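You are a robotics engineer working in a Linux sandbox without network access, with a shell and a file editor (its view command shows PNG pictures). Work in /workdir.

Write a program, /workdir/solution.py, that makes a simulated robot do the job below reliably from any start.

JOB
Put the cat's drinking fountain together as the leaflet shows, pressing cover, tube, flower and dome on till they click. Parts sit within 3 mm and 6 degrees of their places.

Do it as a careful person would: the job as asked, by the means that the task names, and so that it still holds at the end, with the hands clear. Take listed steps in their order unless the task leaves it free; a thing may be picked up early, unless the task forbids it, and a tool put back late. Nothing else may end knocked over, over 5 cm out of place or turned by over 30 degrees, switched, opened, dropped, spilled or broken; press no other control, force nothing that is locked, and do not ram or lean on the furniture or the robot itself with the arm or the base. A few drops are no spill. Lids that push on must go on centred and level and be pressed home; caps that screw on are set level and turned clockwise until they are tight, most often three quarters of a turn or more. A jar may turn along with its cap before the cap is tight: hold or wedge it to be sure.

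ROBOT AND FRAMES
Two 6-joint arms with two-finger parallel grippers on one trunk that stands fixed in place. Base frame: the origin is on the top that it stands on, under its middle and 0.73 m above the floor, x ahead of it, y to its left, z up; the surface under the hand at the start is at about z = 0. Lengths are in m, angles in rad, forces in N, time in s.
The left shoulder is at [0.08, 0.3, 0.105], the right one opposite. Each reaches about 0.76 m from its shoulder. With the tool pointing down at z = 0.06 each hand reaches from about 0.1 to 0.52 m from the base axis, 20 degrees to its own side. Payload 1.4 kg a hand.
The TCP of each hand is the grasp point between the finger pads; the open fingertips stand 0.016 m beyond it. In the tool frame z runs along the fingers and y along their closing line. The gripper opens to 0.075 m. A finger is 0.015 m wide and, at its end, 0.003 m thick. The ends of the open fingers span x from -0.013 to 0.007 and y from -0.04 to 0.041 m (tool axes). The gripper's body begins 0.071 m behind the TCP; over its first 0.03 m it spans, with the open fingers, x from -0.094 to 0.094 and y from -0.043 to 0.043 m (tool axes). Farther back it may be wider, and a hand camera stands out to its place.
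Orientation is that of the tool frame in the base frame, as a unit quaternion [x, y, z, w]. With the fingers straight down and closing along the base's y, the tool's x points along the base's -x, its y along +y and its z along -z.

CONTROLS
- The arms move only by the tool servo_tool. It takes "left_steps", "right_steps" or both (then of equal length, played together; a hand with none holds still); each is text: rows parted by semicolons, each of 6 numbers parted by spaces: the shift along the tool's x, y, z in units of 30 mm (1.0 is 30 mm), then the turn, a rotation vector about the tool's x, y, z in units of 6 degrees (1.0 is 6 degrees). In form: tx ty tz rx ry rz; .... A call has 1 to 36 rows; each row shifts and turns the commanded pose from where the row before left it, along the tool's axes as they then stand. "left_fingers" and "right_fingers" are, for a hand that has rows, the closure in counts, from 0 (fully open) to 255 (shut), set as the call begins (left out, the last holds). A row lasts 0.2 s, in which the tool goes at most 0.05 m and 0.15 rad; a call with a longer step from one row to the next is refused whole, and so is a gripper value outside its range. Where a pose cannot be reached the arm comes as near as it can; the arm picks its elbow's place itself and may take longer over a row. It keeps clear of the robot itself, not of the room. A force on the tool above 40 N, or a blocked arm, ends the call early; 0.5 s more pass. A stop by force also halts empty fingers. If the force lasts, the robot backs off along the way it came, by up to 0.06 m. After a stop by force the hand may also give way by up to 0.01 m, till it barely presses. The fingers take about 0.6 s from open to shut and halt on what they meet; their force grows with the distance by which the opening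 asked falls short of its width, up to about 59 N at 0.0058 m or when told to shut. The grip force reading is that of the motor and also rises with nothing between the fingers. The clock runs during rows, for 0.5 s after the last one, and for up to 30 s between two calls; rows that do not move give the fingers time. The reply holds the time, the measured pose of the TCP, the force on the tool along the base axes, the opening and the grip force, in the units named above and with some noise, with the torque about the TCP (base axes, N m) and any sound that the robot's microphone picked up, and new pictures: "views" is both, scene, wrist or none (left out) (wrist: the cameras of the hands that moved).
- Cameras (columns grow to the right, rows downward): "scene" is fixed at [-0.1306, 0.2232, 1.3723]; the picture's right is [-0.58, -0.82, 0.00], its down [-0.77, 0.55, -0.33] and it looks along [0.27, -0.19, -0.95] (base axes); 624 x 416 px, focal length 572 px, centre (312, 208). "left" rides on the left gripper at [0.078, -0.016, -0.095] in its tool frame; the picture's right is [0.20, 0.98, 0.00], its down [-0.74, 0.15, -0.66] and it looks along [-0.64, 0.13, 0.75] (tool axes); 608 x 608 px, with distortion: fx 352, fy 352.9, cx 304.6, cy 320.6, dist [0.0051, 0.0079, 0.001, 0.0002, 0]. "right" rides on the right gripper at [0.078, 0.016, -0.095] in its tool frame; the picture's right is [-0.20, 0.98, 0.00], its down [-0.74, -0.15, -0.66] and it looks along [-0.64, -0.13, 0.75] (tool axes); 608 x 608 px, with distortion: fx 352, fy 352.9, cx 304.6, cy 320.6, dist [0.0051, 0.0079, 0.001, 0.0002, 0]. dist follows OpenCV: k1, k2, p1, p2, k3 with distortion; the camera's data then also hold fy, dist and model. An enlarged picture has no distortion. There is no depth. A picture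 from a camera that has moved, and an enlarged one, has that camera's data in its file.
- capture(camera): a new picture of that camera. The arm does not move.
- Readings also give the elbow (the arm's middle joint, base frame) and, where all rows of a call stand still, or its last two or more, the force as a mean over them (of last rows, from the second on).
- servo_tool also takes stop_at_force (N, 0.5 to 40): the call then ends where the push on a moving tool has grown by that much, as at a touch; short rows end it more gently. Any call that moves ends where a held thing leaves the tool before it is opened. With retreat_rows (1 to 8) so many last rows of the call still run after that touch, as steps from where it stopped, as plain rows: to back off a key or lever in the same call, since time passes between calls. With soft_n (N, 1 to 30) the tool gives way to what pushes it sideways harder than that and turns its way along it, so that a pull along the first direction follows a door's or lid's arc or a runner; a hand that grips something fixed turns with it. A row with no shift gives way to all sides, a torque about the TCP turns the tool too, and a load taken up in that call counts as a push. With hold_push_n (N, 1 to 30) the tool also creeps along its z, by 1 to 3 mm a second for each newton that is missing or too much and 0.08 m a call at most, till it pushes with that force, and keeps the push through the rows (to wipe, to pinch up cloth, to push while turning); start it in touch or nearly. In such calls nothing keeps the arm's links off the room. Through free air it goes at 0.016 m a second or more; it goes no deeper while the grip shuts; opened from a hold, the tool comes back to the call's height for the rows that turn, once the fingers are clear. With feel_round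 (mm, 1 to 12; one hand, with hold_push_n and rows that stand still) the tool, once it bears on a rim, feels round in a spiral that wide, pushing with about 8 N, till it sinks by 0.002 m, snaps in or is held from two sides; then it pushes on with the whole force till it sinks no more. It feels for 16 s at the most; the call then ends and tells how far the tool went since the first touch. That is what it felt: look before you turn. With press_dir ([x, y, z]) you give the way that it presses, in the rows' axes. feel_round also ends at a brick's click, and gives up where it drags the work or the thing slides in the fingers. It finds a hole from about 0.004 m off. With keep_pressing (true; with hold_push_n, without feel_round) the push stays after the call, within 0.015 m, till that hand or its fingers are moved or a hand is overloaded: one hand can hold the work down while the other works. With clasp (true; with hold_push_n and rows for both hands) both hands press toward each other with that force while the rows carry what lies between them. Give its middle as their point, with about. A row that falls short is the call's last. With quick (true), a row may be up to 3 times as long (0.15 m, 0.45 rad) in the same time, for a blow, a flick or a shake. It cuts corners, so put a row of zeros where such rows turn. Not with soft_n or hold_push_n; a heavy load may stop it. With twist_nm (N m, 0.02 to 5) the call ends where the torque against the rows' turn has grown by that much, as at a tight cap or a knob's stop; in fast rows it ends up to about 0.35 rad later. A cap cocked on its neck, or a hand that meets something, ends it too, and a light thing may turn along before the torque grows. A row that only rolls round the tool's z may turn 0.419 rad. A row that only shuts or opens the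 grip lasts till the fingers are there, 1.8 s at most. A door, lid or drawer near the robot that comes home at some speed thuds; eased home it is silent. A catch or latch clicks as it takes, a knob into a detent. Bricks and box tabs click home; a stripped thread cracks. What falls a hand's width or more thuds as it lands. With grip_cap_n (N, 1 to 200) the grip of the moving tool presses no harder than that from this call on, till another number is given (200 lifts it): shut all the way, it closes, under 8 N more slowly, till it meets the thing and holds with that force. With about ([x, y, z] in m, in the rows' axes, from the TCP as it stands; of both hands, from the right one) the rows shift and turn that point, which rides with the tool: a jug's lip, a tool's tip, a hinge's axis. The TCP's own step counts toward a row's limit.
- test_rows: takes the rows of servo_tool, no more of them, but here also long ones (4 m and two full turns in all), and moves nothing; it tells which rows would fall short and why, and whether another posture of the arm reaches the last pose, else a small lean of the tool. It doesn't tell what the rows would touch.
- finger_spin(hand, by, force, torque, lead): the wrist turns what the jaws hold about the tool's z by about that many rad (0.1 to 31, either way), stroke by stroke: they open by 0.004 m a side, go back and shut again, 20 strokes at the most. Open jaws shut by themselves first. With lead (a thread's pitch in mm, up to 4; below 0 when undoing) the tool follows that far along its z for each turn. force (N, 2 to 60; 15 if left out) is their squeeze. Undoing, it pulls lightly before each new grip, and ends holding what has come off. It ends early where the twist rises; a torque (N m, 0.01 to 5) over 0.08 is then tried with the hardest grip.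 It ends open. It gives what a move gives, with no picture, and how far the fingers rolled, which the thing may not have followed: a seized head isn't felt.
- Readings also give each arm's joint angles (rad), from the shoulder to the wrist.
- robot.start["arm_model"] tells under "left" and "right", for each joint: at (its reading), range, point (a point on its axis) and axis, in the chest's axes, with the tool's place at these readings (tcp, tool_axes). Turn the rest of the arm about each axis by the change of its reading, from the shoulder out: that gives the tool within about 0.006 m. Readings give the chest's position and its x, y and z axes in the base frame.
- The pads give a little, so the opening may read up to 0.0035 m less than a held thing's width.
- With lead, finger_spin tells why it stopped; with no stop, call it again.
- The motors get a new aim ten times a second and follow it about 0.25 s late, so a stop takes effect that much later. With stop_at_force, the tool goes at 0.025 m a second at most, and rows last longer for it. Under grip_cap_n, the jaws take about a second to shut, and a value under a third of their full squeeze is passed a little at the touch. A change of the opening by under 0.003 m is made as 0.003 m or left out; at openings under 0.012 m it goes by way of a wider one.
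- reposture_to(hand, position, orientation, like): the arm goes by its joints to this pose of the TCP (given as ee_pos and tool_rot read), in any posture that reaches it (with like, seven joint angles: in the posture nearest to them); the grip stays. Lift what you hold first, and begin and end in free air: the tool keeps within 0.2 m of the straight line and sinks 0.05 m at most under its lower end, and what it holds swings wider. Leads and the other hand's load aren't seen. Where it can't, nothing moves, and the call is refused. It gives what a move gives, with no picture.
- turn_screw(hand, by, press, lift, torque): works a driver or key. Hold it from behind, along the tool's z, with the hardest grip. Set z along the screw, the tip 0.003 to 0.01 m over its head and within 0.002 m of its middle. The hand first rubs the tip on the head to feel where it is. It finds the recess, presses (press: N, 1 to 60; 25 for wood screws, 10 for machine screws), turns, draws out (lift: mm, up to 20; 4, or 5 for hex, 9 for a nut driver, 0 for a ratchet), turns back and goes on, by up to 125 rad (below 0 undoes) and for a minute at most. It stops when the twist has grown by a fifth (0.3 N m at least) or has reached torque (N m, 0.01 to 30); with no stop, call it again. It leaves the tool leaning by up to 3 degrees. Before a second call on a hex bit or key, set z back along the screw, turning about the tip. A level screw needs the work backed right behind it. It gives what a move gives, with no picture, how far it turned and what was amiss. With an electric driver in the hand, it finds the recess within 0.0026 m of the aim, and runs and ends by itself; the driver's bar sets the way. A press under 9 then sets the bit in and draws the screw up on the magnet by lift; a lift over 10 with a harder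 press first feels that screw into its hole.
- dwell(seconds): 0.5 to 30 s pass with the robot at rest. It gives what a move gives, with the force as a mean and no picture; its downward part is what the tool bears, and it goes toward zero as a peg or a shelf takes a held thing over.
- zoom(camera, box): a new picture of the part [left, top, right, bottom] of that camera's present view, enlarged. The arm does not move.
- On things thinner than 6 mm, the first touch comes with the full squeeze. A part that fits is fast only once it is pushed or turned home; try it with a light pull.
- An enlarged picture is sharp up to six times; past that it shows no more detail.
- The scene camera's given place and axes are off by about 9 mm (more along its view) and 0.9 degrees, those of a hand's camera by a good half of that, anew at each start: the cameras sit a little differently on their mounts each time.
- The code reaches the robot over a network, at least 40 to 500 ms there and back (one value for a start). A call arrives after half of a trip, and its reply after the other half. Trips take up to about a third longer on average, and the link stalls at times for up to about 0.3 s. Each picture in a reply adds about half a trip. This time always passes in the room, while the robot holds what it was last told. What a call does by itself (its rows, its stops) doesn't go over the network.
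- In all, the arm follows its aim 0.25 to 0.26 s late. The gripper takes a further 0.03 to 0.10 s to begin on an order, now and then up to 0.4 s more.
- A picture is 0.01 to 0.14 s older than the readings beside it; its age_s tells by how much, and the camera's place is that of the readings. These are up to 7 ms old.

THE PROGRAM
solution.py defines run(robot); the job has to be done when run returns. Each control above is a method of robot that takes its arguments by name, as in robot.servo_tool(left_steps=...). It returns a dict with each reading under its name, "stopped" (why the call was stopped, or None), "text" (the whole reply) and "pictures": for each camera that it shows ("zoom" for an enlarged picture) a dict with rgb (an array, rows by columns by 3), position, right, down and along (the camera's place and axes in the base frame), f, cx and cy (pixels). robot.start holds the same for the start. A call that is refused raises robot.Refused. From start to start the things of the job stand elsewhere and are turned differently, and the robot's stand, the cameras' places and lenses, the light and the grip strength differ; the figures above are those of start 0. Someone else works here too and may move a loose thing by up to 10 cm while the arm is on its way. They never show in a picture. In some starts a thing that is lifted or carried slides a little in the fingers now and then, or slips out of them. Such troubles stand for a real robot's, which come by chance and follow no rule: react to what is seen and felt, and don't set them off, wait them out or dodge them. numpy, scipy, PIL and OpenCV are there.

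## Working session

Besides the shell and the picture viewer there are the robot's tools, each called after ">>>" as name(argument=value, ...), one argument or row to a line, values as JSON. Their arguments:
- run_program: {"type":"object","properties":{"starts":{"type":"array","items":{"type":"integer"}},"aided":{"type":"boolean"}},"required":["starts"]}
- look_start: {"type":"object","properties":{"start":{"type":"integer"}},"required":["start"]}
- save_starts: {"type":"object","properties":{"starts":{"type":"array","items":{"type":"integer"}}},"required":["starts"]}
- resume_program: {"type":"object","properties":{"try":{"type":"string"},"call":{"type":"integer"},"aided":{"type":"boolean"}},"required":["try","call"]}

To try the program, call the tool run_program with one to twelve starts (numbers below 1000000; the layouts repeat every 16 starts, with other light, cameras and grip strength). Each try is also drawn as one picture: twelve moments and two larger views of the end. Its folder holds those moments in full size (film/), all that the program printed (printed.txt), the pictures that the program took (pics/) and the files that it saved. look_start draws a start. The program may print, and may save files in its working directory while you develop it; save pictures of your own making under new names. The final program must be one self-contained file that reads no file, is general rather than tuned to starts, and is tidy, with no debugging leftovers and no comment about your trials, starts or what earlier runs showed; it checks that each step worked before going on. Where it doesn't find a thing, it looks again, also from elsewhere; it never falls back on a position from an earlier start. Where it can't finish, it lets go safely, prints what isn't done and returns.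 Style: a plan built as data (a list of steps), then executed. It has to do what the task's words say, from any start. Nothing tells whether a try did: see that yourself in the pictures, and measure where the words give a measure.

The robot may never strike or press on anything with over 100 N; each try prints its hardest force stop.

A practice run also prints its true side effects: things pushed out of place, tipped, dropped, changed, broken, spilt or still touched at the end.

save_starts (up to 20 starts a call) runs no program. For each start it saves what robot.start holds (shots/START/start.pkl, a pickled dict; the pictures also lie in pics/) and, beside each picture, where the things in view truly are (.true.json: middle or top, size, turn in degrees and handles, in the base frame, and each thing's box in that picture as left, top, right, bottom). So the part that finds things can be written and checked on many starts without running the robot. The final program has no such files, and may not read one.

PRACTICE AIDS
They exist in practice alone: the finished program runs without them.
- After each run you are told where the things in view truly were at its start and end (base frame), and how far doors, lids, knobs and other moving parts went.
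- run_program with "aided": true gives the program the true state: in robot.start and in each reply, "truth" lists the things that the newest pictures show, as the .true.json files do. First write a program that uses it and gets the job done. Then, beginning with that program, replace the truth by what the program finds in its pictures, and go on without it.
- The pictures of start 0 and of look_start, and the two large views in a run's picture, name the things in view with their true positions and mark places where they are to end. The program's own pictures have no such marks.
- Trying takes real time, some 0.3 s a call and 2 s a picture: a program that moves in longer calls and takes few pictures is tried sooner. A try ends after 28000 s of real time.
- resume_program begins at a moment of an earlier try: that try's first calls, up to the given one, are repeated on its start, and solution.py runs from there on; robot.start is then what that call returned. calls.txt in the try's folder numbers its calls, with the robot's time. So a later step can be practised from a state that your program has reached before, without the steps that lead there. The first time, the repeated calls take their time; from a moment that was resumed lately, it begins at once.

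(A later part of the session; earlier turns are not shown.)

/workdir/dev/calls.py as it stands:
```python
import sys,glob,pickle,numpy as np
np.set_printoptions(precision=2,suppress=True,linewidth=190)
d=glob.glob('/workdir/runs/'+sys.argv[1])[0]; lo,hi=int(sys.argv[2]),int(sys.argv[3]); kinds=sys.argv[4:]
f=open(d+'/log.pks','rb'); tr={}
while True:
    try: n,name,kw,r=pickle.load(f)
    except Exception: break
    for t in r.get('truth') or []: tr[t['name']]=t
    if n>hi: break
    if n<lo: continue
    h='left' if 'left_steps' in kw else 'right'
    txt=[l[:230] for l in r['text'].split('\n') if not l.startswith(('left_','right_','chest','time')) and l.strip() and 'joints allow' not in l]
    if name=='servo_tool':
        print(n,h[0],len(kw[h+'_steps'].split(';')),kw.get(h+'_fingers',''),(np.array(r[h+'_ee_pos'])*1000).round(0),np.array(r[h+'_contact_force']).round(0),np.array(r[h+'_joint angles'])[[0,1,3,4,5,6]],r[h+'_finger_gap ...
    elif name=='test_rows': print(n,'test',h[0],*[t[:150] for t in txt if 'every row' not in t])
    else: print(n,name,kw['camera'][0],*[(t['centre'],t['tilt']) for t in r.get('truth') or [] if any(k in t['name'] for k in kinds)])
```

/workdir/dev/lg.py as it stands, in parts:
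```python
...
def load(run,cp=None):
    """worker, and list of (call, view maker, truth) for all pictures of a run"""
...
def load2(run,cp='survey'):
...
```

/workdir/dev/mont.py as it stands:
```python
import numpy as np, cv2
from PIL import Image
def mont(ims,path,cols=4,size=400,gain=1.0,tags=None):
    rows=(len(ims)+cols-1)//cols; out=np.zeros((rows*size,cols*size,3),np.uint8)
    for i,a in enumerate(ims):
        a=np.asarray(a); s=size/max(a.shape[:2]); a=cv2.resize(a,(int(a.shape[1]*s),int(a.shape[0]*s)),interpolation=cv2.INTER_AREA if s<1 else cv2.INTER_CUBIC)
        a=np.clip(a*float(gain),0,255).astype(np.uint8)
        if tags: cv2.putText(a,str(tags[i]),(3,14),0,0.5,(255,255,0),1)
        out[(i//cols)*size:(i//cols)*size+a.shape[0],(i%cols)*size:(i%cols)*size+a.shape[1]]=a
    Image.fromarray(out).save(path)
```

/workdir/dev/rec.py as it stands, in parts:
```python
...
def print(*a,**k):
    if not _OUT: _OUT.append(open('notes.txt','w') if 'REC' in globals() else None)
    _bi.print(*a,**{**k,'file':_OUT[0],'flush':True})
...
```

View /workdir/pics/a.png

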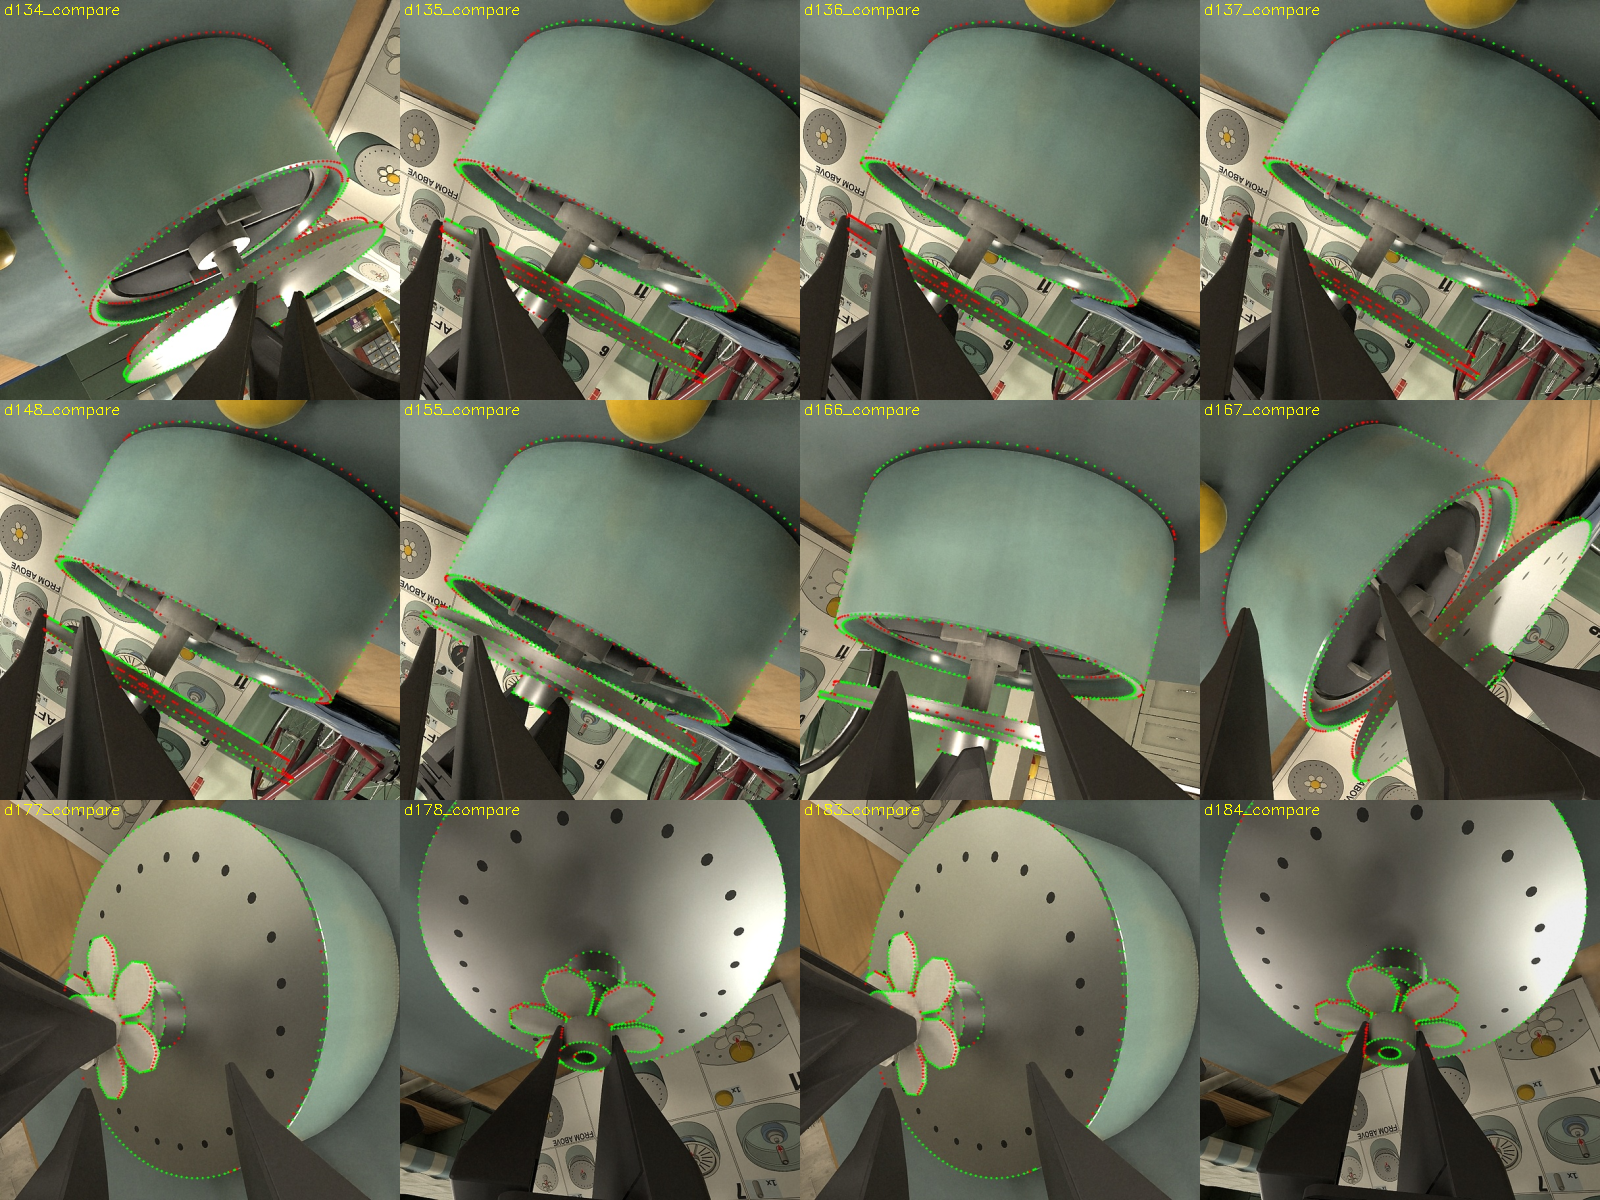

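```bash
cd /workdir/dev; python calls.py 035_start101 725 760 'flower spout' riser | cut -c1-260; grep -n "flower" ../runs/034_start1/printed.txt | head; grep -n "push\|entered\|set " ../runs/034_start1/printed.txt | tail -12
```

```text
725 l 9  [377.  -3. 148.] [-4.  4. -3.] [ 0.75  0.66  0.84  1.4   1.52 -0.06] 0.0231
726 l 9  [379.  -2. 147.] [ 2. -2.  0.] [ 0.74  0.66  0.84  1.39  1.52 -0.07] 0.0231
727 zoom r ([0.376, -0.014, 0.086], 180) ([0.376, -0.014, 0.134], 1)
728 zoom l ([0.376, -0.014, 0.086], 180) ([0.376, -0.014, 0.134], 1)
729 l 5  [380.  -3. 140.] [-6.  4. -2.] [ 0.74  0.68  0.83  1.39  1.52 -0.06] 0.023
730 zoom r ([0.376, -0.015, 0.086], 180) ([0.377, -0.015, 0.127], 1)
731 zoom l ([0.376, -0.015, 0.086], 180) ([0.377, -0.015, 0.127], 1)
732 l 9  [379.  -3. 146.] [-0.  0. -1.] [ 0.74  0.65  0.85  1.38  1.52 -0.06] 0.023
733 l 9  [379.  -2. 146.] [-2.  3. -4.] [ 0.74  0.65  0.87  1.37  1.51 -0.07] 0.023
734 zoom r ([0.376, -0.014, 0.086], 180) ([0.377, -0.014, 0.133], 0)
735 zoom l ([0.376, -0.014, 0.086], 180) ([0.377, -0.014, 0.133], 0)
736 l 9  [378.  -2. 148.] [-4.  3. -5.] [ 0.74  0.64  0.87  1.37  1.52 -0.06] 0.023
737 zoom r ([0.376, -0.014, 0.086], 180) ([0.376, -0.014, 0.135], 0)
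738 zoom l ([0.376, -0.014, 0.086], 180) ([0.376, -0.014, 0.135], 0)
739 l 5  [379.  -3. 138.] [-4.  4. -1.] [ 0.74  0.67  0.87  1.37  1.52 -0.06] 0.023
740 zoom r ([0.376, -0.014, 0.086], 180) ([0.377, -0.014, 0.125], 1)
741 zoom l ([0.376, -0.014, 0.086], 180) ([0.377, -0.014, 0.125], 1)
742 l 2  [379.  -3. 134.] [ 5. -5.  1.] [ 0.74  0.65  0.92  1.33  1.52 -0.06] 0.023
743 test r
744 r 25  [ 318. -323.  159.] [-3.  1. -2.] [-0.07  0.13  1.55  1.47  1.59 -0.01] 0.0425
745 l 7 255 [379.  -3. 134.] [ 5. -4.  2.] [ 0.74  0.64  0.93  1.32  1.52 -0.06] 0.0228
746 l 6  [379.  -2. 132.] [ 3. -2.  9.] [ 0.74  0.64  0.93  1.32  1.52 -0.06] 0.0228
747 l 4  [378.  -2. 132.] [ 4. -2. 14.] [ 0.74  0.64  0.93  1.32  1.52 -0.06] 0.0228
748 l 4  [378.  -1. 131.] [ 0. -0. 16.] [ 0.74  0.64  0.93  1.33  1.52 -0.06] 0.0228
749 l 4  [378.  -0. 131.] [-2.  1. 19.] [ 0.74  0.65  0.93  1.33  1.52 -0.06] 0.0228
750 l 4  [377.   1. 128.] [-0. -1. 24.] [ 0.74  0.65  0.93  1.34  1.52 -0.06] 0.0228
751 l 4  [377.   1. 125.] [-0. -1. 28.] [ 0.75  0.66  0.94  1.34  1.53 -0.06] 0.0228
752 l 4  [379.  -3. 133.] [ 0. -0.  2.] [ 0.75  0.64  0.93  1.32  1.52 -0.06] 0.0228 stops so far: 1 stopped in row 4 (left hand): the arm was blocked; the commanded pose is now the measured one
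753 l 3  [378.  -1. 136.] [-5.  5. -5.] [ 0.74  0.69  0.83  1.41  1.52 -0.06] 0.0228 stops so far: 1
754 test l
755 l 2  [377.  -1. 140.] [-4.  4. -4.] [ 0.75  0.69  0.82  1.42  1.52 -0.06] 0.0228 stops so far: 1
756 zoom l ([0.375, -0.013, 0.087], 178) ([0.374, -0.012, 0.126], 2)
757 l 9  [377.  -1. 135.] [ 1. -1. -0.] [ 0.75  0.68  0.85  1.4   1.53 -0.06] 0.0228 stops so far: 1
758 l 9  [376.  -1. 138.] [ 1. -1. -1.] [ 0.75  0.67  0.85  1.39  1.53 -0.06] 0.0228 stops so far: 1
759 l 9  [376.  -3. 142.] [ 8. -7.  4.] [ 0.75  0.66  0.85  1.39  1.52 -0.06] 0.0228 stops so far: 1
760 test r
126:#703 t1252 inspect flower sup 0.58 n338 err[-0.4 -1.1 -0.4] tilt 0.5/0 pic 58
127:#708 t1260 take flower sup 0.53 n322 err[ 0.6  0.3 -0.7] tilt 0.3/0 pic 59 [ 1.2  1.4 -0.4  0.1 -0.7  0.3]
130:#714 t1271 grip flower sup 0.46 n257 err[-1.1  0.  -0.6] tilt 0.8/0 pic 60 [-0.3 -0.4 -1.5 -0.5  0.  -0.5]
131:#714 t1271 grip flower sup 0.52 n257 err[-0.7 -0.1 -1. ] tilt 0.3/0 pic 61 [-0.6 -0.5 -0.9  0.2 -0.  -0.2]
132:#717 t1279 grip flower sup 0.44 n255 err[-0.4  1.2  1.9] tilt 1.3/1 pic 62 [ 0.5 -0.3 -1.9  1.2  0.1  0.1]
133:#717 t1279 grip flower sup 0.51 n251 err[1.  0.4 0.2] tilt 1.0/1 pic 63 [-0.4  0.2  0.3  0.3 -0.1  0.1]
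137:flower: the flower and its seat cannot be seen
138:#727 t1295 grip flower sup 0.50 n256 err[-0.3 -0.5  0.8] tilt 0.4/1 pic 66 [ 0.  -0.1  0.2  0.1 -0.   0. ]
142:flower: the flower and its seat cannot be seen
143:#735 t1301 grip flower sup 0.43 n258 err[-1.   0.5  2.3] tilt 1.0/1 pic 69 [ 0.4 -0.7 -1.6  0.8 -0.2 -0.4]
55:#567 t1003 entered [-1.4 -0.7  6.   0.9  0.7 -0. ] [-1.3, -1.7, 0.3]
59:#571 t1006 set [-0.4 -0.3  3.5  0.3 -0.2  0.1] [0.6, -0.7, 3.7]
92:#640 t1134 entered [-0.2  0.7  6.3  0.6  0.4  0.4] [-0.9, 0.3, 1.0]
96:#644 t1137 set [ 0.3 -0.5  2.7 -0.2 -0.3 -0. ] [-4.4, 2.8, 0.5]
115:#684 t1208 entered [-0.9  1.  23.7 -0.5  0.6  0.1] [-5.6, -3.1, -3.1]
118:#687 t1210 set [-0.2  0.7  0.6  0.2 -0.1 -0.1] [1.7, 1.3, 1.9]
164:#764 t1347 entered [-0.   0.1  7.2  0.3  0.3 -0. ] [-3.9, 4.6, -0.8]
168:#771 t1358 push 8 False [-1.3  1.3 -0.   0.2 -0.1  0. ] [0.2, 0.3, 8.5]
169:#772 t1359 push 13 False [-1.6  1.3 -1.3  0.2  0.1  0. ] [-3.2, 3.3, 8.8]
170:#773 t1360 push 18 False [-2.1  1.6 -2.5  0.5  0.4 -0.1] [-2.7, 3.8, 14.6]
171:#774 t1362 push 23 True [-2.6  2.2 -4.4  0.7  0.6 -0.1] [-1.6, 1.5, 20.1]
172:#775 t1364 set [-0.3  1.3 -0.5  0.1  0.1 -0. ] [-4.5, 3.8, -0.5]
```

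```bash
cd /workdir; grep -n "push\|entered\|set \|flower\|!!\|STEP\|plate:" runs/035_start96/notes.txt | cut -c1-190 | tail -120
```

```text
10:   flower err[0.8 0.  1. ] tilt 0.3/0
28:#111 t218 entered [-0.6 -0.  -0.1  0.4  0.5 -0. ] [-2.0, 2.7, 0.9]
32:#114 t221 set [-0.  -0.2  0.   0.2  0.2 -0. ] [4.7, -4.1, 6.2]
35:#117 t225 STEP pump True real 561 cpu 76 rss 355
51:#151 t300 entered [ 0.2 -0.9  8.  -0.9  0.8 -0.2] [-1.1, -1.9, -1.1]
55:#153 t300 set [-0.  -0.5  8.3 -1.   0.6 -0. ] [-1.1, -1.9, -1.1]
58:#156 t304 STEP impeller True real 701 cpu 92 rss 355
74:#191 t381 entered [-0.4  0.1  2.2 -0.4  0.1  0. ] [-2.1, 1.8, 0.9]
94:#220 t434 entered [ 0.4 -0.3  1.  -0.   0.1  0.1] [-1.4, 1.6, 0.3]
98:#226 t443 push 8 False [-0.3 -0.8  0.1 -0.1  0.1 -0.2] [4.4, -2.7, 8.6]
99:#227 t445 push 13 False [-0.7 -0.5 -1.2 -0.2  0.1 -0. ] [2.4, -3.7, 13.4]
100:#228 t446   !! None snap
101:#228 t446 push 18 True [-1.6 -1.  -3.2 -0.1  0.2 -0.3] [-1.9, 2.2, 13.3]
102:#229 t449 set [-0.1 -0.3 -0.7 -0.2 -0.  -0. ] [-4.5, 3.5, -0.8]
105:#232 t452 STEP cover True real 1056 cpu 114 rss 355
162:#451 t880 entered [ 0.2 -0.5 14.1 -0.1  0.3  0. ] [-3.5, -3.2, -0.4]
166:#455 t884 set [-0.4  1.  -2.6  0.1  0.4  0.1] [-1.0, -1.1, 1.1]
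169:#458 t887 STEP foam ring True real 1881 cpu 208 rss 355
195:#515 t1004 entered [-0.5  0.2  5.8  0.3  0.4  0.1] [-4.1, 3.2, 1.3]
199:#522 t1017 push 8 False [-0.3  0.1  0.  -0.   0.  -0.1] [-0.8, 1.0, 5.6]
200:#523 t1018 push 13 False [-0.8  0.1 -0.9 -0.   0.  -0.1] [-2.1, 1.9, 9.4]
201:#524 t1020 push 18 False [-1.8 -0.3 -1.9  0.2  0.2 -0.2] [0.0, 0.3, 14.0]
202:#525 t1021   !! None snap
203:#525 t1021 push 23 True [-3.1 -1.  -3.8  0.1  0.3 -0.3] [1.6, -1.9, 20.7]
204:#526 t1024 set [-0.1 -0.1 -0.1  0.  -0.1 -0. ] [1.4, -1.9, 3.3]
207:#529 t1028 STEP tube True real 2256 cpu 224 rss 355
229:#580 t1141 entered [ 0.1  0.1 52.7  0.3  0.3  0.1] [-2.5, 1.1, -2.4]
232:#583 t1145 set [-1.8  1.6 -0.6  0.3  0.3 -0. ] [-2.1, 2.1, 0.4]
235:#586 t1148 STEP dish True real 2513 cpu 237 rss 355
259:#637 t1246 entered [ 0.3 -1.  19.5 -0.5 -1.1 -0.3] [-2.2, 3.6, 3.8]
267:#643 t1253 entered [ 0.5 -1.8 19.8 -1.1 -0.7  0. ] [-6.9, 7.1, 3.0]
283:#664 t1290 entered [-0.8  1.1  3.5  0.7  0.8 -0.4] [-2.4, 1.6, -1.4]
287:#668 t1294 set [ 0.2 -0.3  0.2 -0.1 -0.1  0. ] [0.1, -0.8, 2.8]
290:#671 t1296 STEP first filter True real 2912 cpu 248 rss 355
323:#758 t1468 entered [-0.6 -0.8  7.9 -0.7  0.4  0.2] [1.9, 0.9, 0.8]
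327:#762 t1472 set [ 0.2 -0.5  0.2  0.  -0.1  0.1] [-2.5, -0.9, 1.9]
332:#766 t1475 STEP second filter True real 3387 cpu 258 rss 355
354:#813 t1574 entered [-0.5  0.1 23.8 -0.4  0.7  0. ] [-3.8, -2.3, -3.0]
357:#816 t1578 set [-1.   0.  -1.5 -0.1  0.3 -0.1] [1.0, 2.4, 2.4]
364:plate: the plate does not sit in its place
384:#872 t1674 entered [-0.1  1.9 25.5 -0.3  0.4  0.1] [-2.1, -1.3, -3.0]
387:#875 t1677 set [ 1.1 -0.3  1.2 -0.3  0.2  0. ] [3.2, 3.3, 4.1]
391:#880 t1681 STEP plate True real 3941 cpu 277 rss 355
397:#888 t1699 inspect flower sup 0.77 n334 err[ 1.4  0.2 -1. ] tilt 0.6/0 pic 182
398:#893 t1717 take flower sup 0.72 n332 err[0.9 1.  0. ] tilt 0.2/0 pic 183 [-0.3  0.8  1.  -0.2 -0.8  0.1]
401:#902 t1733 grip flower sup 0.73 n267 err[0.4 0.6 0.1] tilt 0.5/0 pic 184 [ 0.1 -0.7 -1.2 -0.3 -0.4 -0.5]
402:#907 t1767 grip flower sup 0.68 n258 err[ 0.7 -0.4  1.7] tilt 0.6/0 pic 185 [-1.   0.6  0.  -0.  -0.1 -0.1]
410:#917 t1786 entered [-0.8 -0.3  6.2 -0.   0.1 -0.1] [-2.9, 1.5, -0.3]
422:#936 t1820 entered [ 0.1 -0.4  7.1 -0.2 -0.1  0.1] [-3.3, 3.5, 0.0]
430:#947 t1839 entered [-0.1  0.3  4.2  0.4  0.4  0.1] [-2.2, 2.8, -0.6]
434:#954 t1851 push 8 False [-0.6  0.2 -0.5  0.   0.1  0. ] [0.8, -1.8, 8.4]
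435:#955 t1853 push 13 False [-0.8  0.3 -1.7  0.2  0.2 -0. ] [0.6, -0.7, 11.5]
436:#956 t1854 push 18 False [-1.2  0.7 -2.5  0.3  0.4 -0.1] [-0.6, -0.9, 16.6]
437:#957 t1856 push 23 False [-2.4  1.6 -4.5  0.5  0.6 -0.2] [-1.2, -0.8, 20.2]
438:#958 t1857 push 28 False [-3.7  2.2 -6.3  0.8  1.1 -0.2] [-1.6, 1.2, 24.0]
439:#959 t1859 push 33 False [ -4.5   2.4 -11.3   1.4   1.6  -0.3] [-1.6, 1.8, 26.0]
440:#960 t1860   !! stopped in row 4 (left hand): the arm was blocked; the commanded pose is now the measured one None
441:flower: the left arm's push ended early (stopped in row 4 (left hand): the arm was blocked; the commanded pose is now the measured one)
442:#964 t1863 grip flower sup 0.67 n265 err[-0.6 -1.1  1.7] tilt 1.2/2 pic 202 [ 0.2 -0.3  0.1  0.2 -0.4 -0. ]
462:#995 t1922 entered [ 0.4 -0.5  6.6 -0.1 -0.1  0. ] [-1.6, 2.9, 2.7]
470:#1002 t1931 entered [-1.1 -1.2  7.2 -0.1 -0.1  0.1] [0.0, 1.7, 1.5]
482:#1017 t1956 entered [ 0.3 -0.4  0.6  0.7  0.6  0.1] [-8.0, 8.4, -4.2]
486:#1023 t1967 push 8 False [ 1.   0.3 -0.2 -0.1  0.2 -0.1] [3.6, -3.5, 11.8]
487:#1024 t1969 push 13 False [-0.2 -0.4 -1.3  0.3  0.4 -0.2] [-3.9, 3.5, 8.2]
488:#1025 t1970 push 18 False [-0.9  0.  -2.4  0.1  0.3 -0.2] [1.1, -0.7, 17.6]
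489:#1026 t1972 push 23 False [-2.2 -0.2 -3.5  0.5  0.7 -0.3] [-2.9, 2.4, 19.7]
490:#1027 t1973 push 28 False [-3.7  0.8 -6.   0.9  1.  -0.2] [0.6, -1.2, 25.9]
491:#1028 t1975 push 33 False [ -4.6   1.1 -10.9   1.2   1.6  -0.3] [1.0, -0.1, 29.7]
492:#1029 t1976   !! stopped in row 4 (left hand): the arm was blocked; the commanded pose is now the measured one None
493:flower: the left arm's push ended early (stopped in row 4 (left hand): the arm was blocked; the commanded pose is now the measured one)
494:#1034 t1980 grip flower sup 0.66 n266 err[-1.2 -1.7  2.1] tilt 1.5/2 pic 225 [ 0.1 -0.1 -0.2 -0.1 -0.1 -0.4]
510:#1061 t2033 entered [-0.3 -2.1  7.9 -0.3 -0.3 -0.1] [-0.1, 0.1, 3.9]
526:#1083 t2072 entered [ 0.2 -1.1  7.1 -0.  -0.2 -0.2] [-5.1, 4.7, -2.1]
546:#1118 t2139 entered [ 0.5 -0.4  7.1 -0.  -0.   0.1] [0.6, 0.7, 3.1]
554:#1125 t2148 entered [-0.3 -1.3  7.6 -0.1 -0.1 -0.1] [-6.7, 7.0, -2.7]
574:#1160 t2214 entered [ 0.3  0.5  8.1 -0.  -0.   0.1] [-3.7, 3.7, 0.5]
590:#1187 t2266 entered [ 0.5  0.3  6.9 -0.3 -0.1  0.1] [-2.0, 1.5, -0.6]
594:flower: the flower does not go onto its seat
595:#1193 t2269 grip flower sup 0.66 n266 err[-0.4 -0.4  1.7] tilt 0.4/1 pic 276 [-0.4  0.1  0.2 -0.2 -0.5 -0.6]
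615:#1229 t2336 entered [ 2.2 -1.3  8.2 -0.2 -0.1 -0.1] [-3.6, 3.7, 0.2]
623:#1238 t2350 entered [ 1.1  0.8  5.  -0.2 -0.1  0.3] [-5.0, 5.7, -2.0]
627:#1245 t2362 push 8 False [-0.2 -0.6 -1.3 -0.2  0.1  0.1] [-0.1, 0.7, 5.2]
628:#1246 t2363 push 13 False [-1.2 -0.9 -2.4 -0.1  0.2  0. ] [-0.7, 2.6, 10.2]
629:#1247 t2365 push 18 False [-1.3 -0.2 -3.2  0.1  0.6  0. ] [-3.0, 3.4, 12.4]
630:#1248 t2366 push 23 False [-1.9  0.3 -5.2  0.3  0.8  0.1] [0.8, -0.8, 21.7]
631:#1249 t2368 push 28 False [-3.2  1.5 -7.   0.7  1.1  0.1] [-1.7, 1.4, 23.3]
632:#1250 t2369 push 33 False [ -3.7   1.9 -11.9   1.1   1.5  -0.1] [0.1, -0.1, 27.8]
633:#1251 t2371   !! stopped in row 4 (left hand): the arm was blocked; the commanded pose is now the measured one None
634:flower: the left arm's push ended early (stopped in row 4 (left hand): the arm was blocked; the commanded pose is now the measured one)
635:#1256 t2375 grip flower sup 0.66 n267 err[-0.5 -0.9  1.5] tilt 1.2/2 pic 293 [-0.1  0.  -0.1 -0.2  0.  -0.2]
655:#1289 t2439 entered [ 0.1  0.4  5.6  0.1  0.4 -0.1] [-3.4, 3.6, -3.0]
671:#1314 t2485 entered [ 0.2 -0.1  6.8 -0.1 -0.   0. ] [-4.4, 4.5, -1.4]
679:#1320 t2492 entered [ 0.5  0.5  6.9 -0.  -0.1  0.2] [-5.0, 6.0, -1.7]
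699:#1355 t2559 entered [0.7 1.2 2.6 0.4 0.5 0.2] [-1.7, 1.0, 0.6]
703:#1362 t2572 push 8 False [-0.5  1.  -0.4 -0.  -0.   0.2] [0.2, -0.9, 9.0]
704:#1363 t2573 push 13 False [-0.5  0.8 -1.5  0.1  0.3  0.2] [-2.7, 2.2, 9.9]
705:#1364 t2575 push 18 False [-1.3  0.5 -2.3  0.3  0.4  0. ] [1.0, -1.2, 17.2]
706:#1365 t2576 push 23 False [-1.4  0.9 -3.4  0.6  0.7  0. ] [-1.3, 1.1, 19.7]
707:#1366 t2578 push 28 False [-3.   1.3 -5.7  1.   1.1 -0. ] [-0.8, 0.8, 24.8]
708:#1367 t2579 push 33 False [ -3.4   2.4 -10.7   1.4   1.7  -0. ] [-2.8, 2.9, 25.9]
709:#1368 t2581 push 38 False [ -3.9   1.6 -11.7   1.4   1.7  -0.1] [1.6, -0.7, 34.6]
710:#1369 t2582   !! stopped in row 3 (left hand): the arm was blocked; the commanded pose is now the measured one None
711:flower: the left arm's push ended early (stopped in row 3 (left hand): the arm was blocked; the commanded pose is now the measured one)
712:#1372 t2584 grip flower sup 0.66 n261 err[-0.9 -1.5  1.5] tilt 0.4/1 pic 328 [-0.3  0.1 -0.  -0.1 -0.8 -0.6]
724:#1390 t2618 entered [ 1.  -0.8  7.4 -0.1 -0.2 -0. ] [-3.8, 4.3, -1.4]
732:#1400 t2634 entered [ 0.3  1.5  3.6  0.7  0.3 -0.1] [-7.9, 8.2, -5.8]
736:#1407 t2647 push 8 False [-0.3  0.1 -1.2  0.1  0.  -0.3] [0.1, 0.1, 7.3]
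737:#1408 t2648 push 13 False [-0.6  0.2 -2.3  0.3  0.2 -0.3] [-1.6, 0.3, 9.9]
738:#1409 t2650 push 18 False [-0.8  0.4 -3.   0.3  0.3 -0.3] [0.8, -1.1, 16.6]
739:#1410 t2651 push 23 False [-2.   1.3 -5.1  0.8  0.6 -0.3] [0.7, -0.3, 21.9]
740:#1411 t2653 push 28 False [-3.   1.9 -6.7  0.8  0.9 -0.4] [2.4, -2.8, 25.7]
741:#1412 t2654 push 33 False [ -4.    2.3 -11.6   1.4   1.5  -0.4] [-1.0, 0.2, 27.1]
742:#1413 t2656   !! stopped in row 4 (left hand): the arm was blocked; the commanded pose is now the measured one None
743:flower: the left arm's push ended early (stopped in row 4 (left hand): the arm was blocked; the commanded pose is now the measured one)
744:#1415 t2659 STEP flower False real 7337 cpu 363 rss 355
746:CHECKPOINT flower call 1415
747:#1422 t2668   !! stopped in row 5 (left hand): the force on the tool passed its limit at 40 N (the readings are from after the stop); the commanded pose is now the measured one None
748:#1425 t2670 grip flower sup 0.27 n294 err[ 2.4 -2.6 -4.7] tilt 16.6/42 pic 341 [-11.9  -0.1   4.7  -0.  -16.2   0.4]
749:#1425 t2670 grip flower sup 0.72 n354 err[-0.6 -0.6  0.5] tilt 42.5/42 pic 342 [-15.6  -0.5  -2.7   0.2 -42.1   1.4]
750:#1428 t2675 grip flower sup 0.72 n365 err[-2.9  0.2  0.5] tilt 0.6/1 pic 343 [ 1.6  0.2  0.7  0.   0.5 -0.1]
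```

```bash
cd /workdir; grep -A1 "STEP tube" runs/035_start96/notes.txt runs/035_start101/notes.txt | cut -c1-150; grep -n "truth" runs/033*/printed.txt runs/034*/printed.txt | cut -c1-200; ls runs/034_start1 | head -30; ls runs/035_start96 | grep -v "^d[0-9]"; grep -i "tube" all.txt | head -20; cat shots/0/pics/*scene*.true.json | python -c "
import json,sys
d=json.load(sys.stdin)
for t in (d if isinstance(d,list) else d.get('things',d)): print(t)" | cut -c1-400
```

```text
runs/035_start96/notes.txt:#529 t1028 STEP tube True real 2256 cpu 224 rss 355
runs/035_start96/notes.txt-   truth [([0.375, -0.016, 0.086], 180)]
--
runs/035_start101/notes.txt:#338 t626 STEP tube True real 1537 cpu 139 rss 364
runs/035_start101/notes.txt-   truth [([0.375, -0.015, 0.086], 180)]
runs/033_start1/printed.txt:31:   truth [([0.375, -0.015, 0.086], 0)]
runs/033_start1/printed.txt:32:   truth [([0.375, -0.015, 0.032], 0)]
runs/034_start1/printed.txt:24:   truth [([0.374, -0.015, 0.072], 0)]
runs/034_start1/printed.txt:65:   truth [([0.243, 0.307, 0.019], 0), ([0.381, -0.052, 0.073], 0)]
runs/034_start1/printed.txt:100:   truth [([0.37, 0.021, 0.073], 0), ([0.382, -0.051, 0.073], 0)]
runs/034_start1/printed.txt:124:   truth [([0.374, -0.015, 0.09], 0)]
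runs/034_start1/printed.txt:196:   truth [([0.375, -0.016, 0.131], 1)]
calls.txt
cp_dish.pkl
cp_first_filter.pkl
cp_flower.pkl
cp_plate.pkl
cp_second_filter.pkl
d001_inspect_dish.jpg
d002_take_dish.jpg
d003_grip_dish.jpg
d004_grip_dish.jpg
d005_compare.jpg
d006_compare.jpg
d007_compare.jpg
d008_compare.jpg
d009_compare.jpg
d010_compare.jpg
d011_inspect_filter.jpg
d012_take_filter.jpg
d013_grip_filter.jpg
d014_grip_filter.jpg
d015_compare.jpg
d016_compare.jpg
d017_compare.jpg
d018_compare.jpg
d019_compare.jpg
d020_compare.jpg
d021_compare.jpg
d022_compare.jpg
d023_compare.jpg
d024_compare.jpg
calls.txt
cp_cover.pkl
cp_dish.pkl
cp_first_filter.pkl
cp_flower.pkl
cp_foam_ring.pkl
cp_impeller.pkl
cp_plate.pkl
cp_pump.pkl
cp_second_filter.pkl
cp_survey.pkl
cp_tube.pkl
film
film.png
log.pks
notes.txt
pics
printed.txt
solution.py
   riser tube [0.23, -0.238, 0.017] [0.016, 0.016, 0.058] 67.0 90 [0.009, 0.025]
   riser tube [0.129, 0.225, 0.008] [0.016, 0.016, 0.058] -100.0 90 [0.0, 0.016]
   riser tube [0.142, -0.179, 0.008] [0.016, 0.016, 0.058] -162.0 90 [0.0, 0.016]
   riser tube [0.304, -0.349, 0.017] [0.016, 0.016, 0.058] 25.0 90 [0.009, 0.025]
   riser tube [0.271, 0.11, 0.017] [0.016, 0.016, 0.058] -1.0 90 [0.009, 0.025]
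   riser tube [0.285, 0.164, 0.017] [0.016, 0.016, 0.058] -29.0 90 [0.009, 0.025]
   riser tube [0.304, 0.111, 0.017] [0.016, 0.016, 0.058] 7.0 90 [0.009, 0.025]
   riser tube [0.251, -0.078, 0.017] [0.016, 0.016, 0.058] -65.0 90 [0.007, 0.026]
   riser tube [0.15, 0.219, 0.008] [0.016, 0.016, 0.058] -178.0 90 [0.0, 0.016]
   riser tube [0.122, -0.133, 0.008] [0.016, 0.016, 0.058] -98.0 90 [0.0, 0.016]
   riser tube [0.136, -0.109, 0.008] [0.016, 0.016, 0.058] -31.0 90 [0.0, 0.016]
   riser tube [0.151, -0.102, 0.014] [0.016, 0.016, 0.058] -60.0 78 [-0.001, 0.029]
   riser tube [0.21, -0.223, 0.017] [0.016, 0.016, 0.058] -60.0 90 [0.009, 0.025]
   riser tube [0.262, -0.193, 0.017] [0.016, 0.016, 0.058] -9.0 90 [0.009, 0.025]
   riser tube [0.193, -0.052, 0.017] [0.016, 0.016, 0.058] -67.0 90 [0.009, 0.025]
   riser tube [0.127, -0.119, 0.008] [0.016, 0.016, 0.058] 126.0 90 [0.0, 0.016]
{'name': 'cordless pump', 'centre': [0.155, -0.083, 0.021], 'size': [0.042, 0.042, 0.029], 'yaw': 130.0, 'tilt': 22, 'foot_top_z': [-0.004, 0.045], 'box': [331, 217, 350, 234]}
{'name': 'impeller', 'centre': [0.284, -0.184, 0.021], 'size': [0.018, 0.018, 0.024], 'yaw': -172.0, 'tilt': 0, 'foot_top_z': [0.009, 0.034], 'box': [338, 159, 345, 167]}
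{'name': 'foam ring', 'centre': [0.152, -0.219, 0.016], 'size': [0.058, 0.058, 0.019], 'yaw': 16.0, 'tilt': 13, 'foot_top_z': [-0.001, 0.033], 'box': [372, 184, 396, 208]}
{'name': 'filter dish', 'centre': [0.441, 0.268, 0.022], 'size': [0.167, 0.167, 0.025], 'yaw': 129.0, 'tilt': 0, 'foot_top_z': [0.009, 0.034], 'box': [141, 184, 190, 242]}
{'name': 'carbon filter', 'centre': [0.225, 0.333, 0.019], 'size': [0.067, 0.141, 0.02], 'yaw': 41.0, 'tilt': 0, 'foot_top_z': [0.009, 0.029], 'box': [166, 277, 204, 336]}
{'name': 'carbon filter', 'centre': [0.234, -0.354, 0.019], 'size': [0.067, 0.141, 0.02], 'yaw': -23.0, 'tilt': 0, 'foot_top_z': [0.009, 0.029], 'box': [382, 131, 411, 161]}
{'name': 'drinking plate', 'centre': [0.4, -0.225, 0.021], 'size': [0.18, 0.18, 0.024], 'yaw': -90.0, 'tilt': 0, 'foot_top_z': [0.009, 0.033], 'box': [293, 92, 361, 155]}
{'name': 'impeller cover', 'centre': [0.191, -0.017, 0.021], 'size': [0.033, 0.033, 0.024], 'yaw': -180.0, 'tilt': 0, 'foot_top_z': [0.009, 0.033], 'box': [303, 223, 317, 237]}
{'name': 'riser tube', 'centre': [0.23, -0.238, 0.017], 'size': [0.016, 0.016, 0.058], 'yaw': 67.0, 'tilt': 90, 'foot_top_z': [0.009, 0.025], 'box': [364, 157, 378, 180]}
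{'name': 'flower spout', 'centre': [0.181, 0.186, 0.022], 'size': [0.074, 0.068, 0.026], 'yaw': 64.0, 'tilt': 0, 'foot_top_z': [0.009, 0.035], 'box': [228, 266, 259, 296]}
{'name': 'flower dome', 'centre': [0.226, -0.157, 0.018], 'size': [0.032, 0.032, 0.018], 'yaw': 7.0, 'tilt': 0, 'foot_top_z': [0.009, 0.027], 'box': [340, 181, 353, 194]}
{'name': 'fountain leaflet', 'centre': [0.615, -0.164, 0.133], 'size': [0.42, 0.193, 0.265], 'yaw': -91.0, 'tilt': 0, 'foot_top_z': [0.0, 0.265], 'box': [161, 0, 333, 146]}
{'name': 'fountain basin', 'centre': [0.375, -0.015, 0.047], 'size': [0.18, 0.18, 0.076], 'yaw': -90.0, 'tilt': 0, 'foot_top_z': [0.009, 0.085], 'box': [227, 130, 302, 208]}
{'name': 'drying board', 'centre': [0.33, -0.015, 0.012], 'size': [0.74, 0.33, 0.023], 'yaw': -90.0, 'tilt': 0, 'foot_top_z': [0.0, 0.023], 'box': [142, 73, 415, 330]}
{'name': 'linen napkin', 'centre': [0.568, -0.602, 0.131], 'corners': [[0.413, -0.744, 0.131], [0.718, -0.749, 0.131], [0.735, -0.441, 0.132], [0.431, -0.437, 0.134]], 'top_z': 0.134, 'own_corners': [[0.735, -0.441, 0.132], [0.431, -0.437, 0.134], [0.413, -0.744, 0.131], [0.718, -0.749, 0.131]], 'lies_open': 1.0, 'box': [360, 0, 473, 42]}
```

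```bash
cd /workdir/dev; cat > t37.py <<'E'
from lg import *
from mont import *
ims=[];tags=[]
for run,ns in (('035_start101',(279,284,290,295,300,310,318,326,338)),('035_start96',())):
    w,V,R=load2(run)
    for n in ns:
        v=V[n][0](); a=np.clip(v.rgb*(170/max(40,np.percentile(v.rgb,90))),0,255).astype(np.uint8); ims.append(a); tags.append(str(n))
        print(n,[ (t['centre'],t['yaw'],t['tilt']) for t in V[n][1].values() if 'tube' in t['name']])
mont(ims,'/workdir/pics/a.png',cols=3,size=530,tags=tags)
E
python t37.py; ls ../pics | head -50
```

```text
279 [([0.286, 0.163, 0.017], -35.0, 90)]
284 [([0.286, 0.163, 0.017], -35.0, 90)]
290 [([0.285, 0.165, 0.041], -34.0, 90)]
295 [([0.234, 0.082, 0.221], 103.0, 144)]
300 [([0.234, 0.082, 0.221], 103.0, 144)]
310 [([0.233, 0.083, 0.221], 103.0, 144)]
318 [([0.376, -0.013, 0.103], 23.0, 180)]
326 [([0.375, -0.016, 0.091], 23.0, 179)]
338 [([0.375, -0.015, 0.086], 23.0, 180)]
a.png
b.png
e_f128.png
e_s5.png
leaf.png
m0.png
m1.png
m2.png
m3.png
```

View /workdir/pics/a.png

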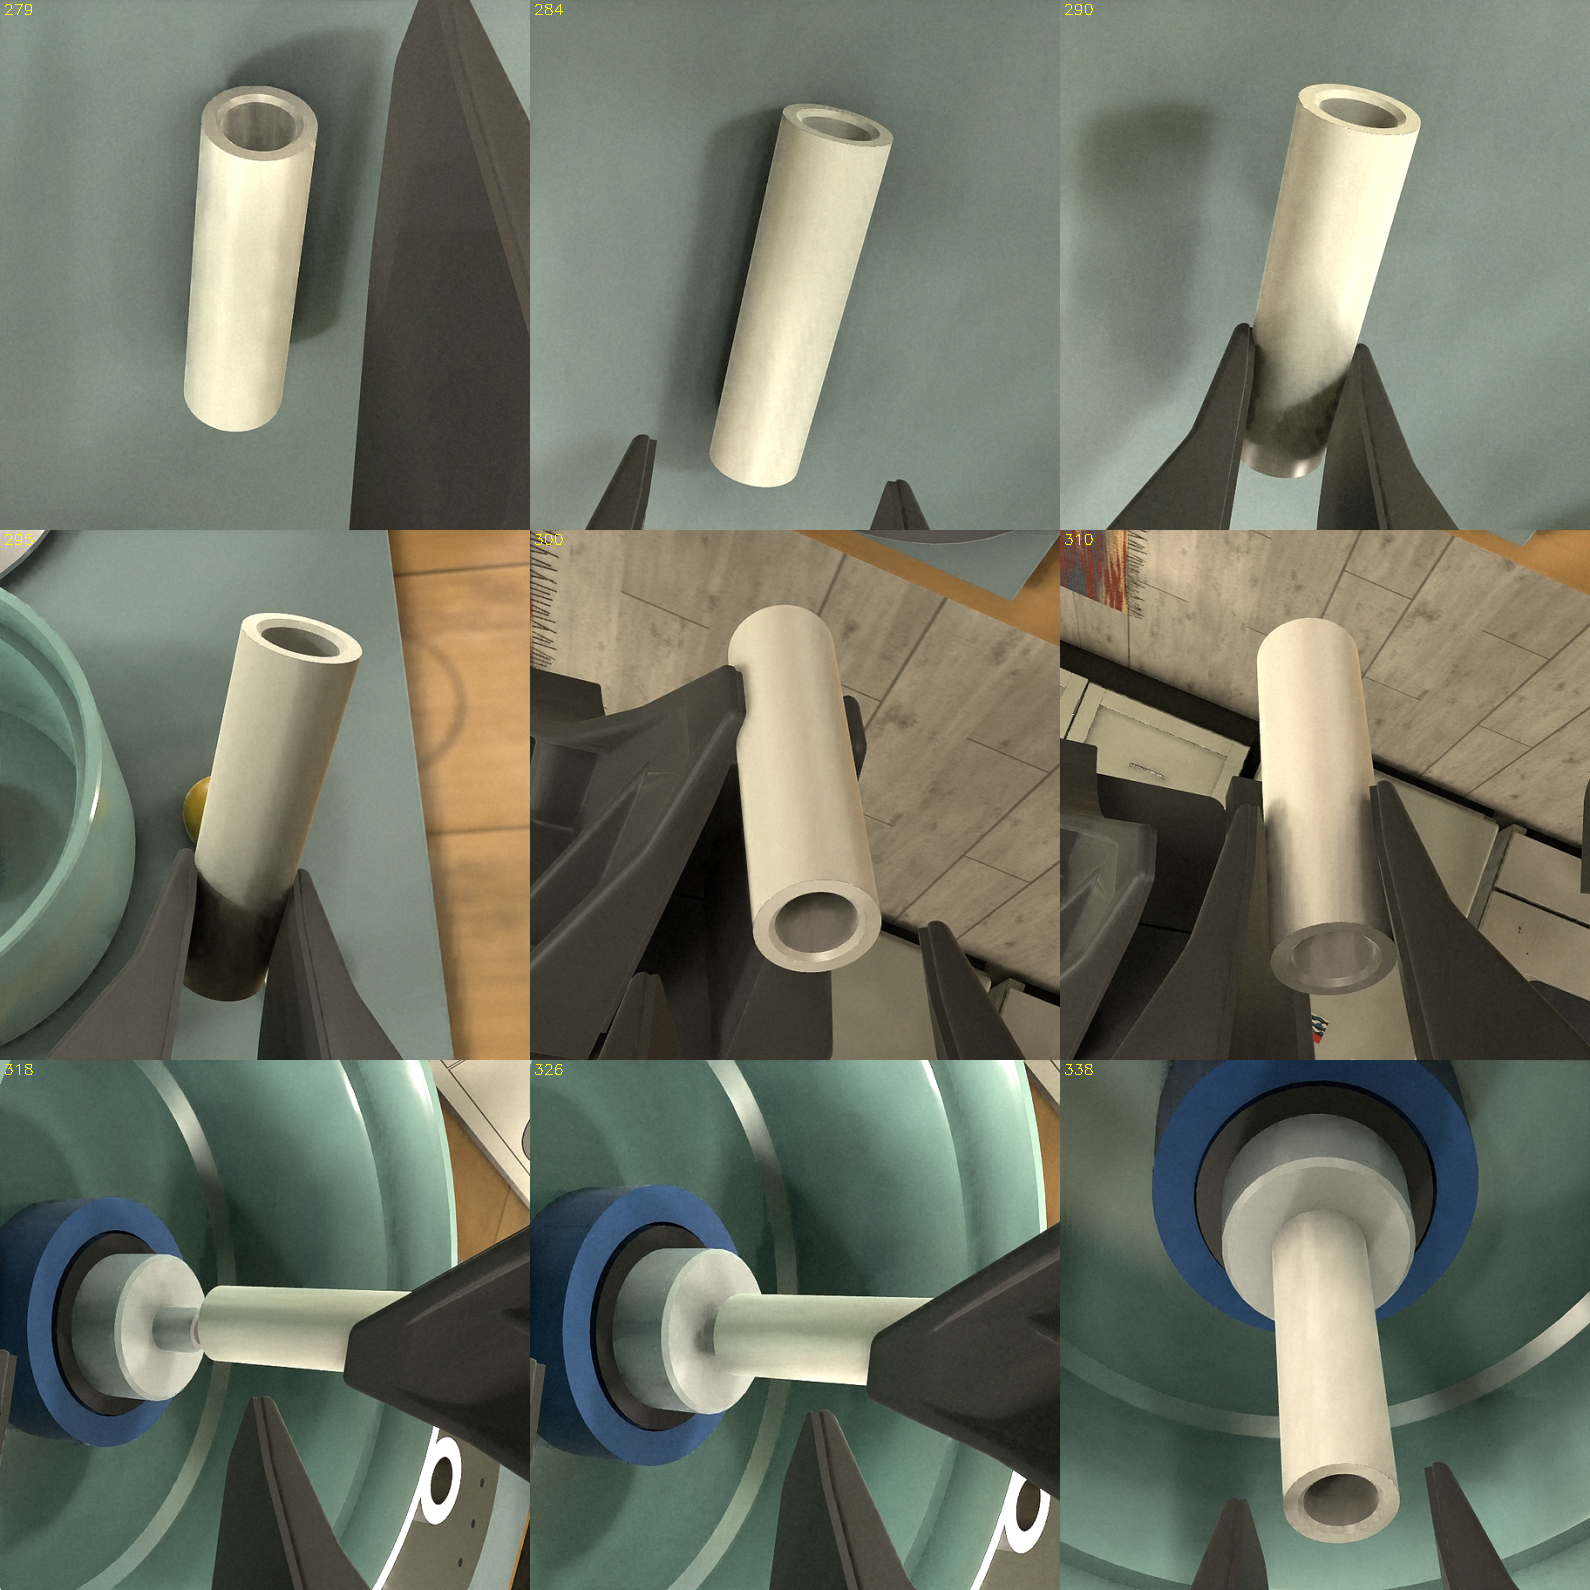

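```bash
cd /workdir/dev; ls ../runs/033_start1 ../runs/03[0-2]_start1 | grep -v "^d.*compare" | head -80; grep -n "tube" ../runs/035_start96/notes.txt ../runs/035_start102/notes.txt | cut -c1-170
```

```text
../runs/030_start1:
calls.txt
cp_tube.pkl
film
film.png
log.pkl
pics
printed.txt
solution.py

../runs/031_start1:
calls.txt
film
film.png
log.pkl
pics
printed.txt
solution.py

../runs/032_start1:
calls.txt
film
film.png
log.pkl
pics
printed.txt
solution.py

../runs/033_start1:
calls.txt
cp_tube.pkl
d001_grip_tube.jpg
film
film.png
log.pkl
pics
printed.txt
solution.py
../runs/035_start96/notes.txt:11:   tube err[-0.9  2.6 -0.1] tilt 88.0/90
../runs/035_start96/notes.txt:172:#464 t902 inspect tube sup 0.85 n220 err[ 1.   1.2 -0.3] tilt 89.7/90 pic 78
../runs/035_start96/notes.txt:173:#469 t916 take tube sup 0.82 n214 err[ 0.1 -0.5 -0.5] tilt 89.6/90 pic 79 [-1.  -1.8 -0.3  0.   0.1 -0.1]
../runs/035_start96/notes.txt:176:#474 t925 grip tube sup 0.68 n129 err[-1.3  0.4 -0.4] tilt 89.9/90 pic 80 [ 0.3 -0.1  0.4 -0.   0.1  0. ]
../runs/035_start96/notes.txt:178:#479 t938 grip tube sup 0.67 n144 err[ 0.6  0.2 -0.8] tilt 133.7/133 pic 81 [ 0.6  0.7  0.5 -0.   0.1  0. ]
../runs/035_start96/notes.txt:179:#484 t947 take tube sup 0.76 n175 err[0.4 0.  1.1] tilt 132.9/133 pic 82 [-0.3  1.1  2.6 -0.9 -0.1  0.1]
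../runs/035_start96/notes.txt:182:#491 t959 grip tube sup 0.71 n140 err[-1.3 -1.   1.2] tilt 47.2/133 pic 83 [-1.1  0.7 -0.4 -0.3 -0.   0.1]
../runs/035_start96/notes.txt:183:#494 t964 grip tube sup 0.69 n141 err[-1.2 -1.5  1.8] tilt 0.7/179 pic 84 [ 0.1 -0.6 -1.   0.  -0.   0.1]
../runs/035_start96/notes.txt:207:#529 t1028 STEP tube True real 2256 cpu 224 rss 355
../runs/035_start96/notes.txt:209:CHECKPOINT tube call 529
../runs/035_start102/notes.txt:11:   tube err[-1.8  0.7  0.5] tilt 89.1/90
../runs/035_start102/notes.txt:169:#341 t699 inspect tube sup 0.87 n221 err[-1.5  1.1  0.6] tilt 89.9/90 pic 73
../runs/035_start102/notes.txt:170:#346 t713 take tube sup 0.84 n210 err[-2.   1.1  0.9] tilt 89.9/90 pic 74 [-0.5 -0.1  0.3  0.  -0.  -0.1]
../runs/035_start102/notes.txt:173:#353 t726 grip tube sup 0.68 n147 err[-2.  -0.1  1.1] tilt 90.3/90 pic 75 [ 0.6 -0.5 -0.1  0.  -0.3 -0.5]
../runs/035_start102/notes.txt:224:tube: there is no way to get a better grip on the tube
../runs/035_start102/notes.txt:275:tube: there is no way to get a better grip on the tube
../runs/035_start102/notes.txt:326:tube: there is no way to get a better grip on the tube
../runs/035_start102/notes.txt:377:tube: there is no way to get a better grip on the tube
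../runs/035_start102/notes.txt:428:tube: there is no way to get a better grip on the tube
../runs/035_start102/notes.txt:479:tube: there is no way to get a better grip on the tube
../runs/035_start102/notes.txt:480:#653 t726 STEP tube False real 2479 cpu 351 rss 353
../runs/035_start102/notes.txt:482:CHECKPOINT tube call 653
../runs/035_start102/notes.txt:483:#656 t985 grip tube sup 0.69 n147 err[-2.8  4.2  2.8] tilt 57.6/58 pic 76 [ 0.5 -0.2  0.7  0.   0.9  0.3]
```

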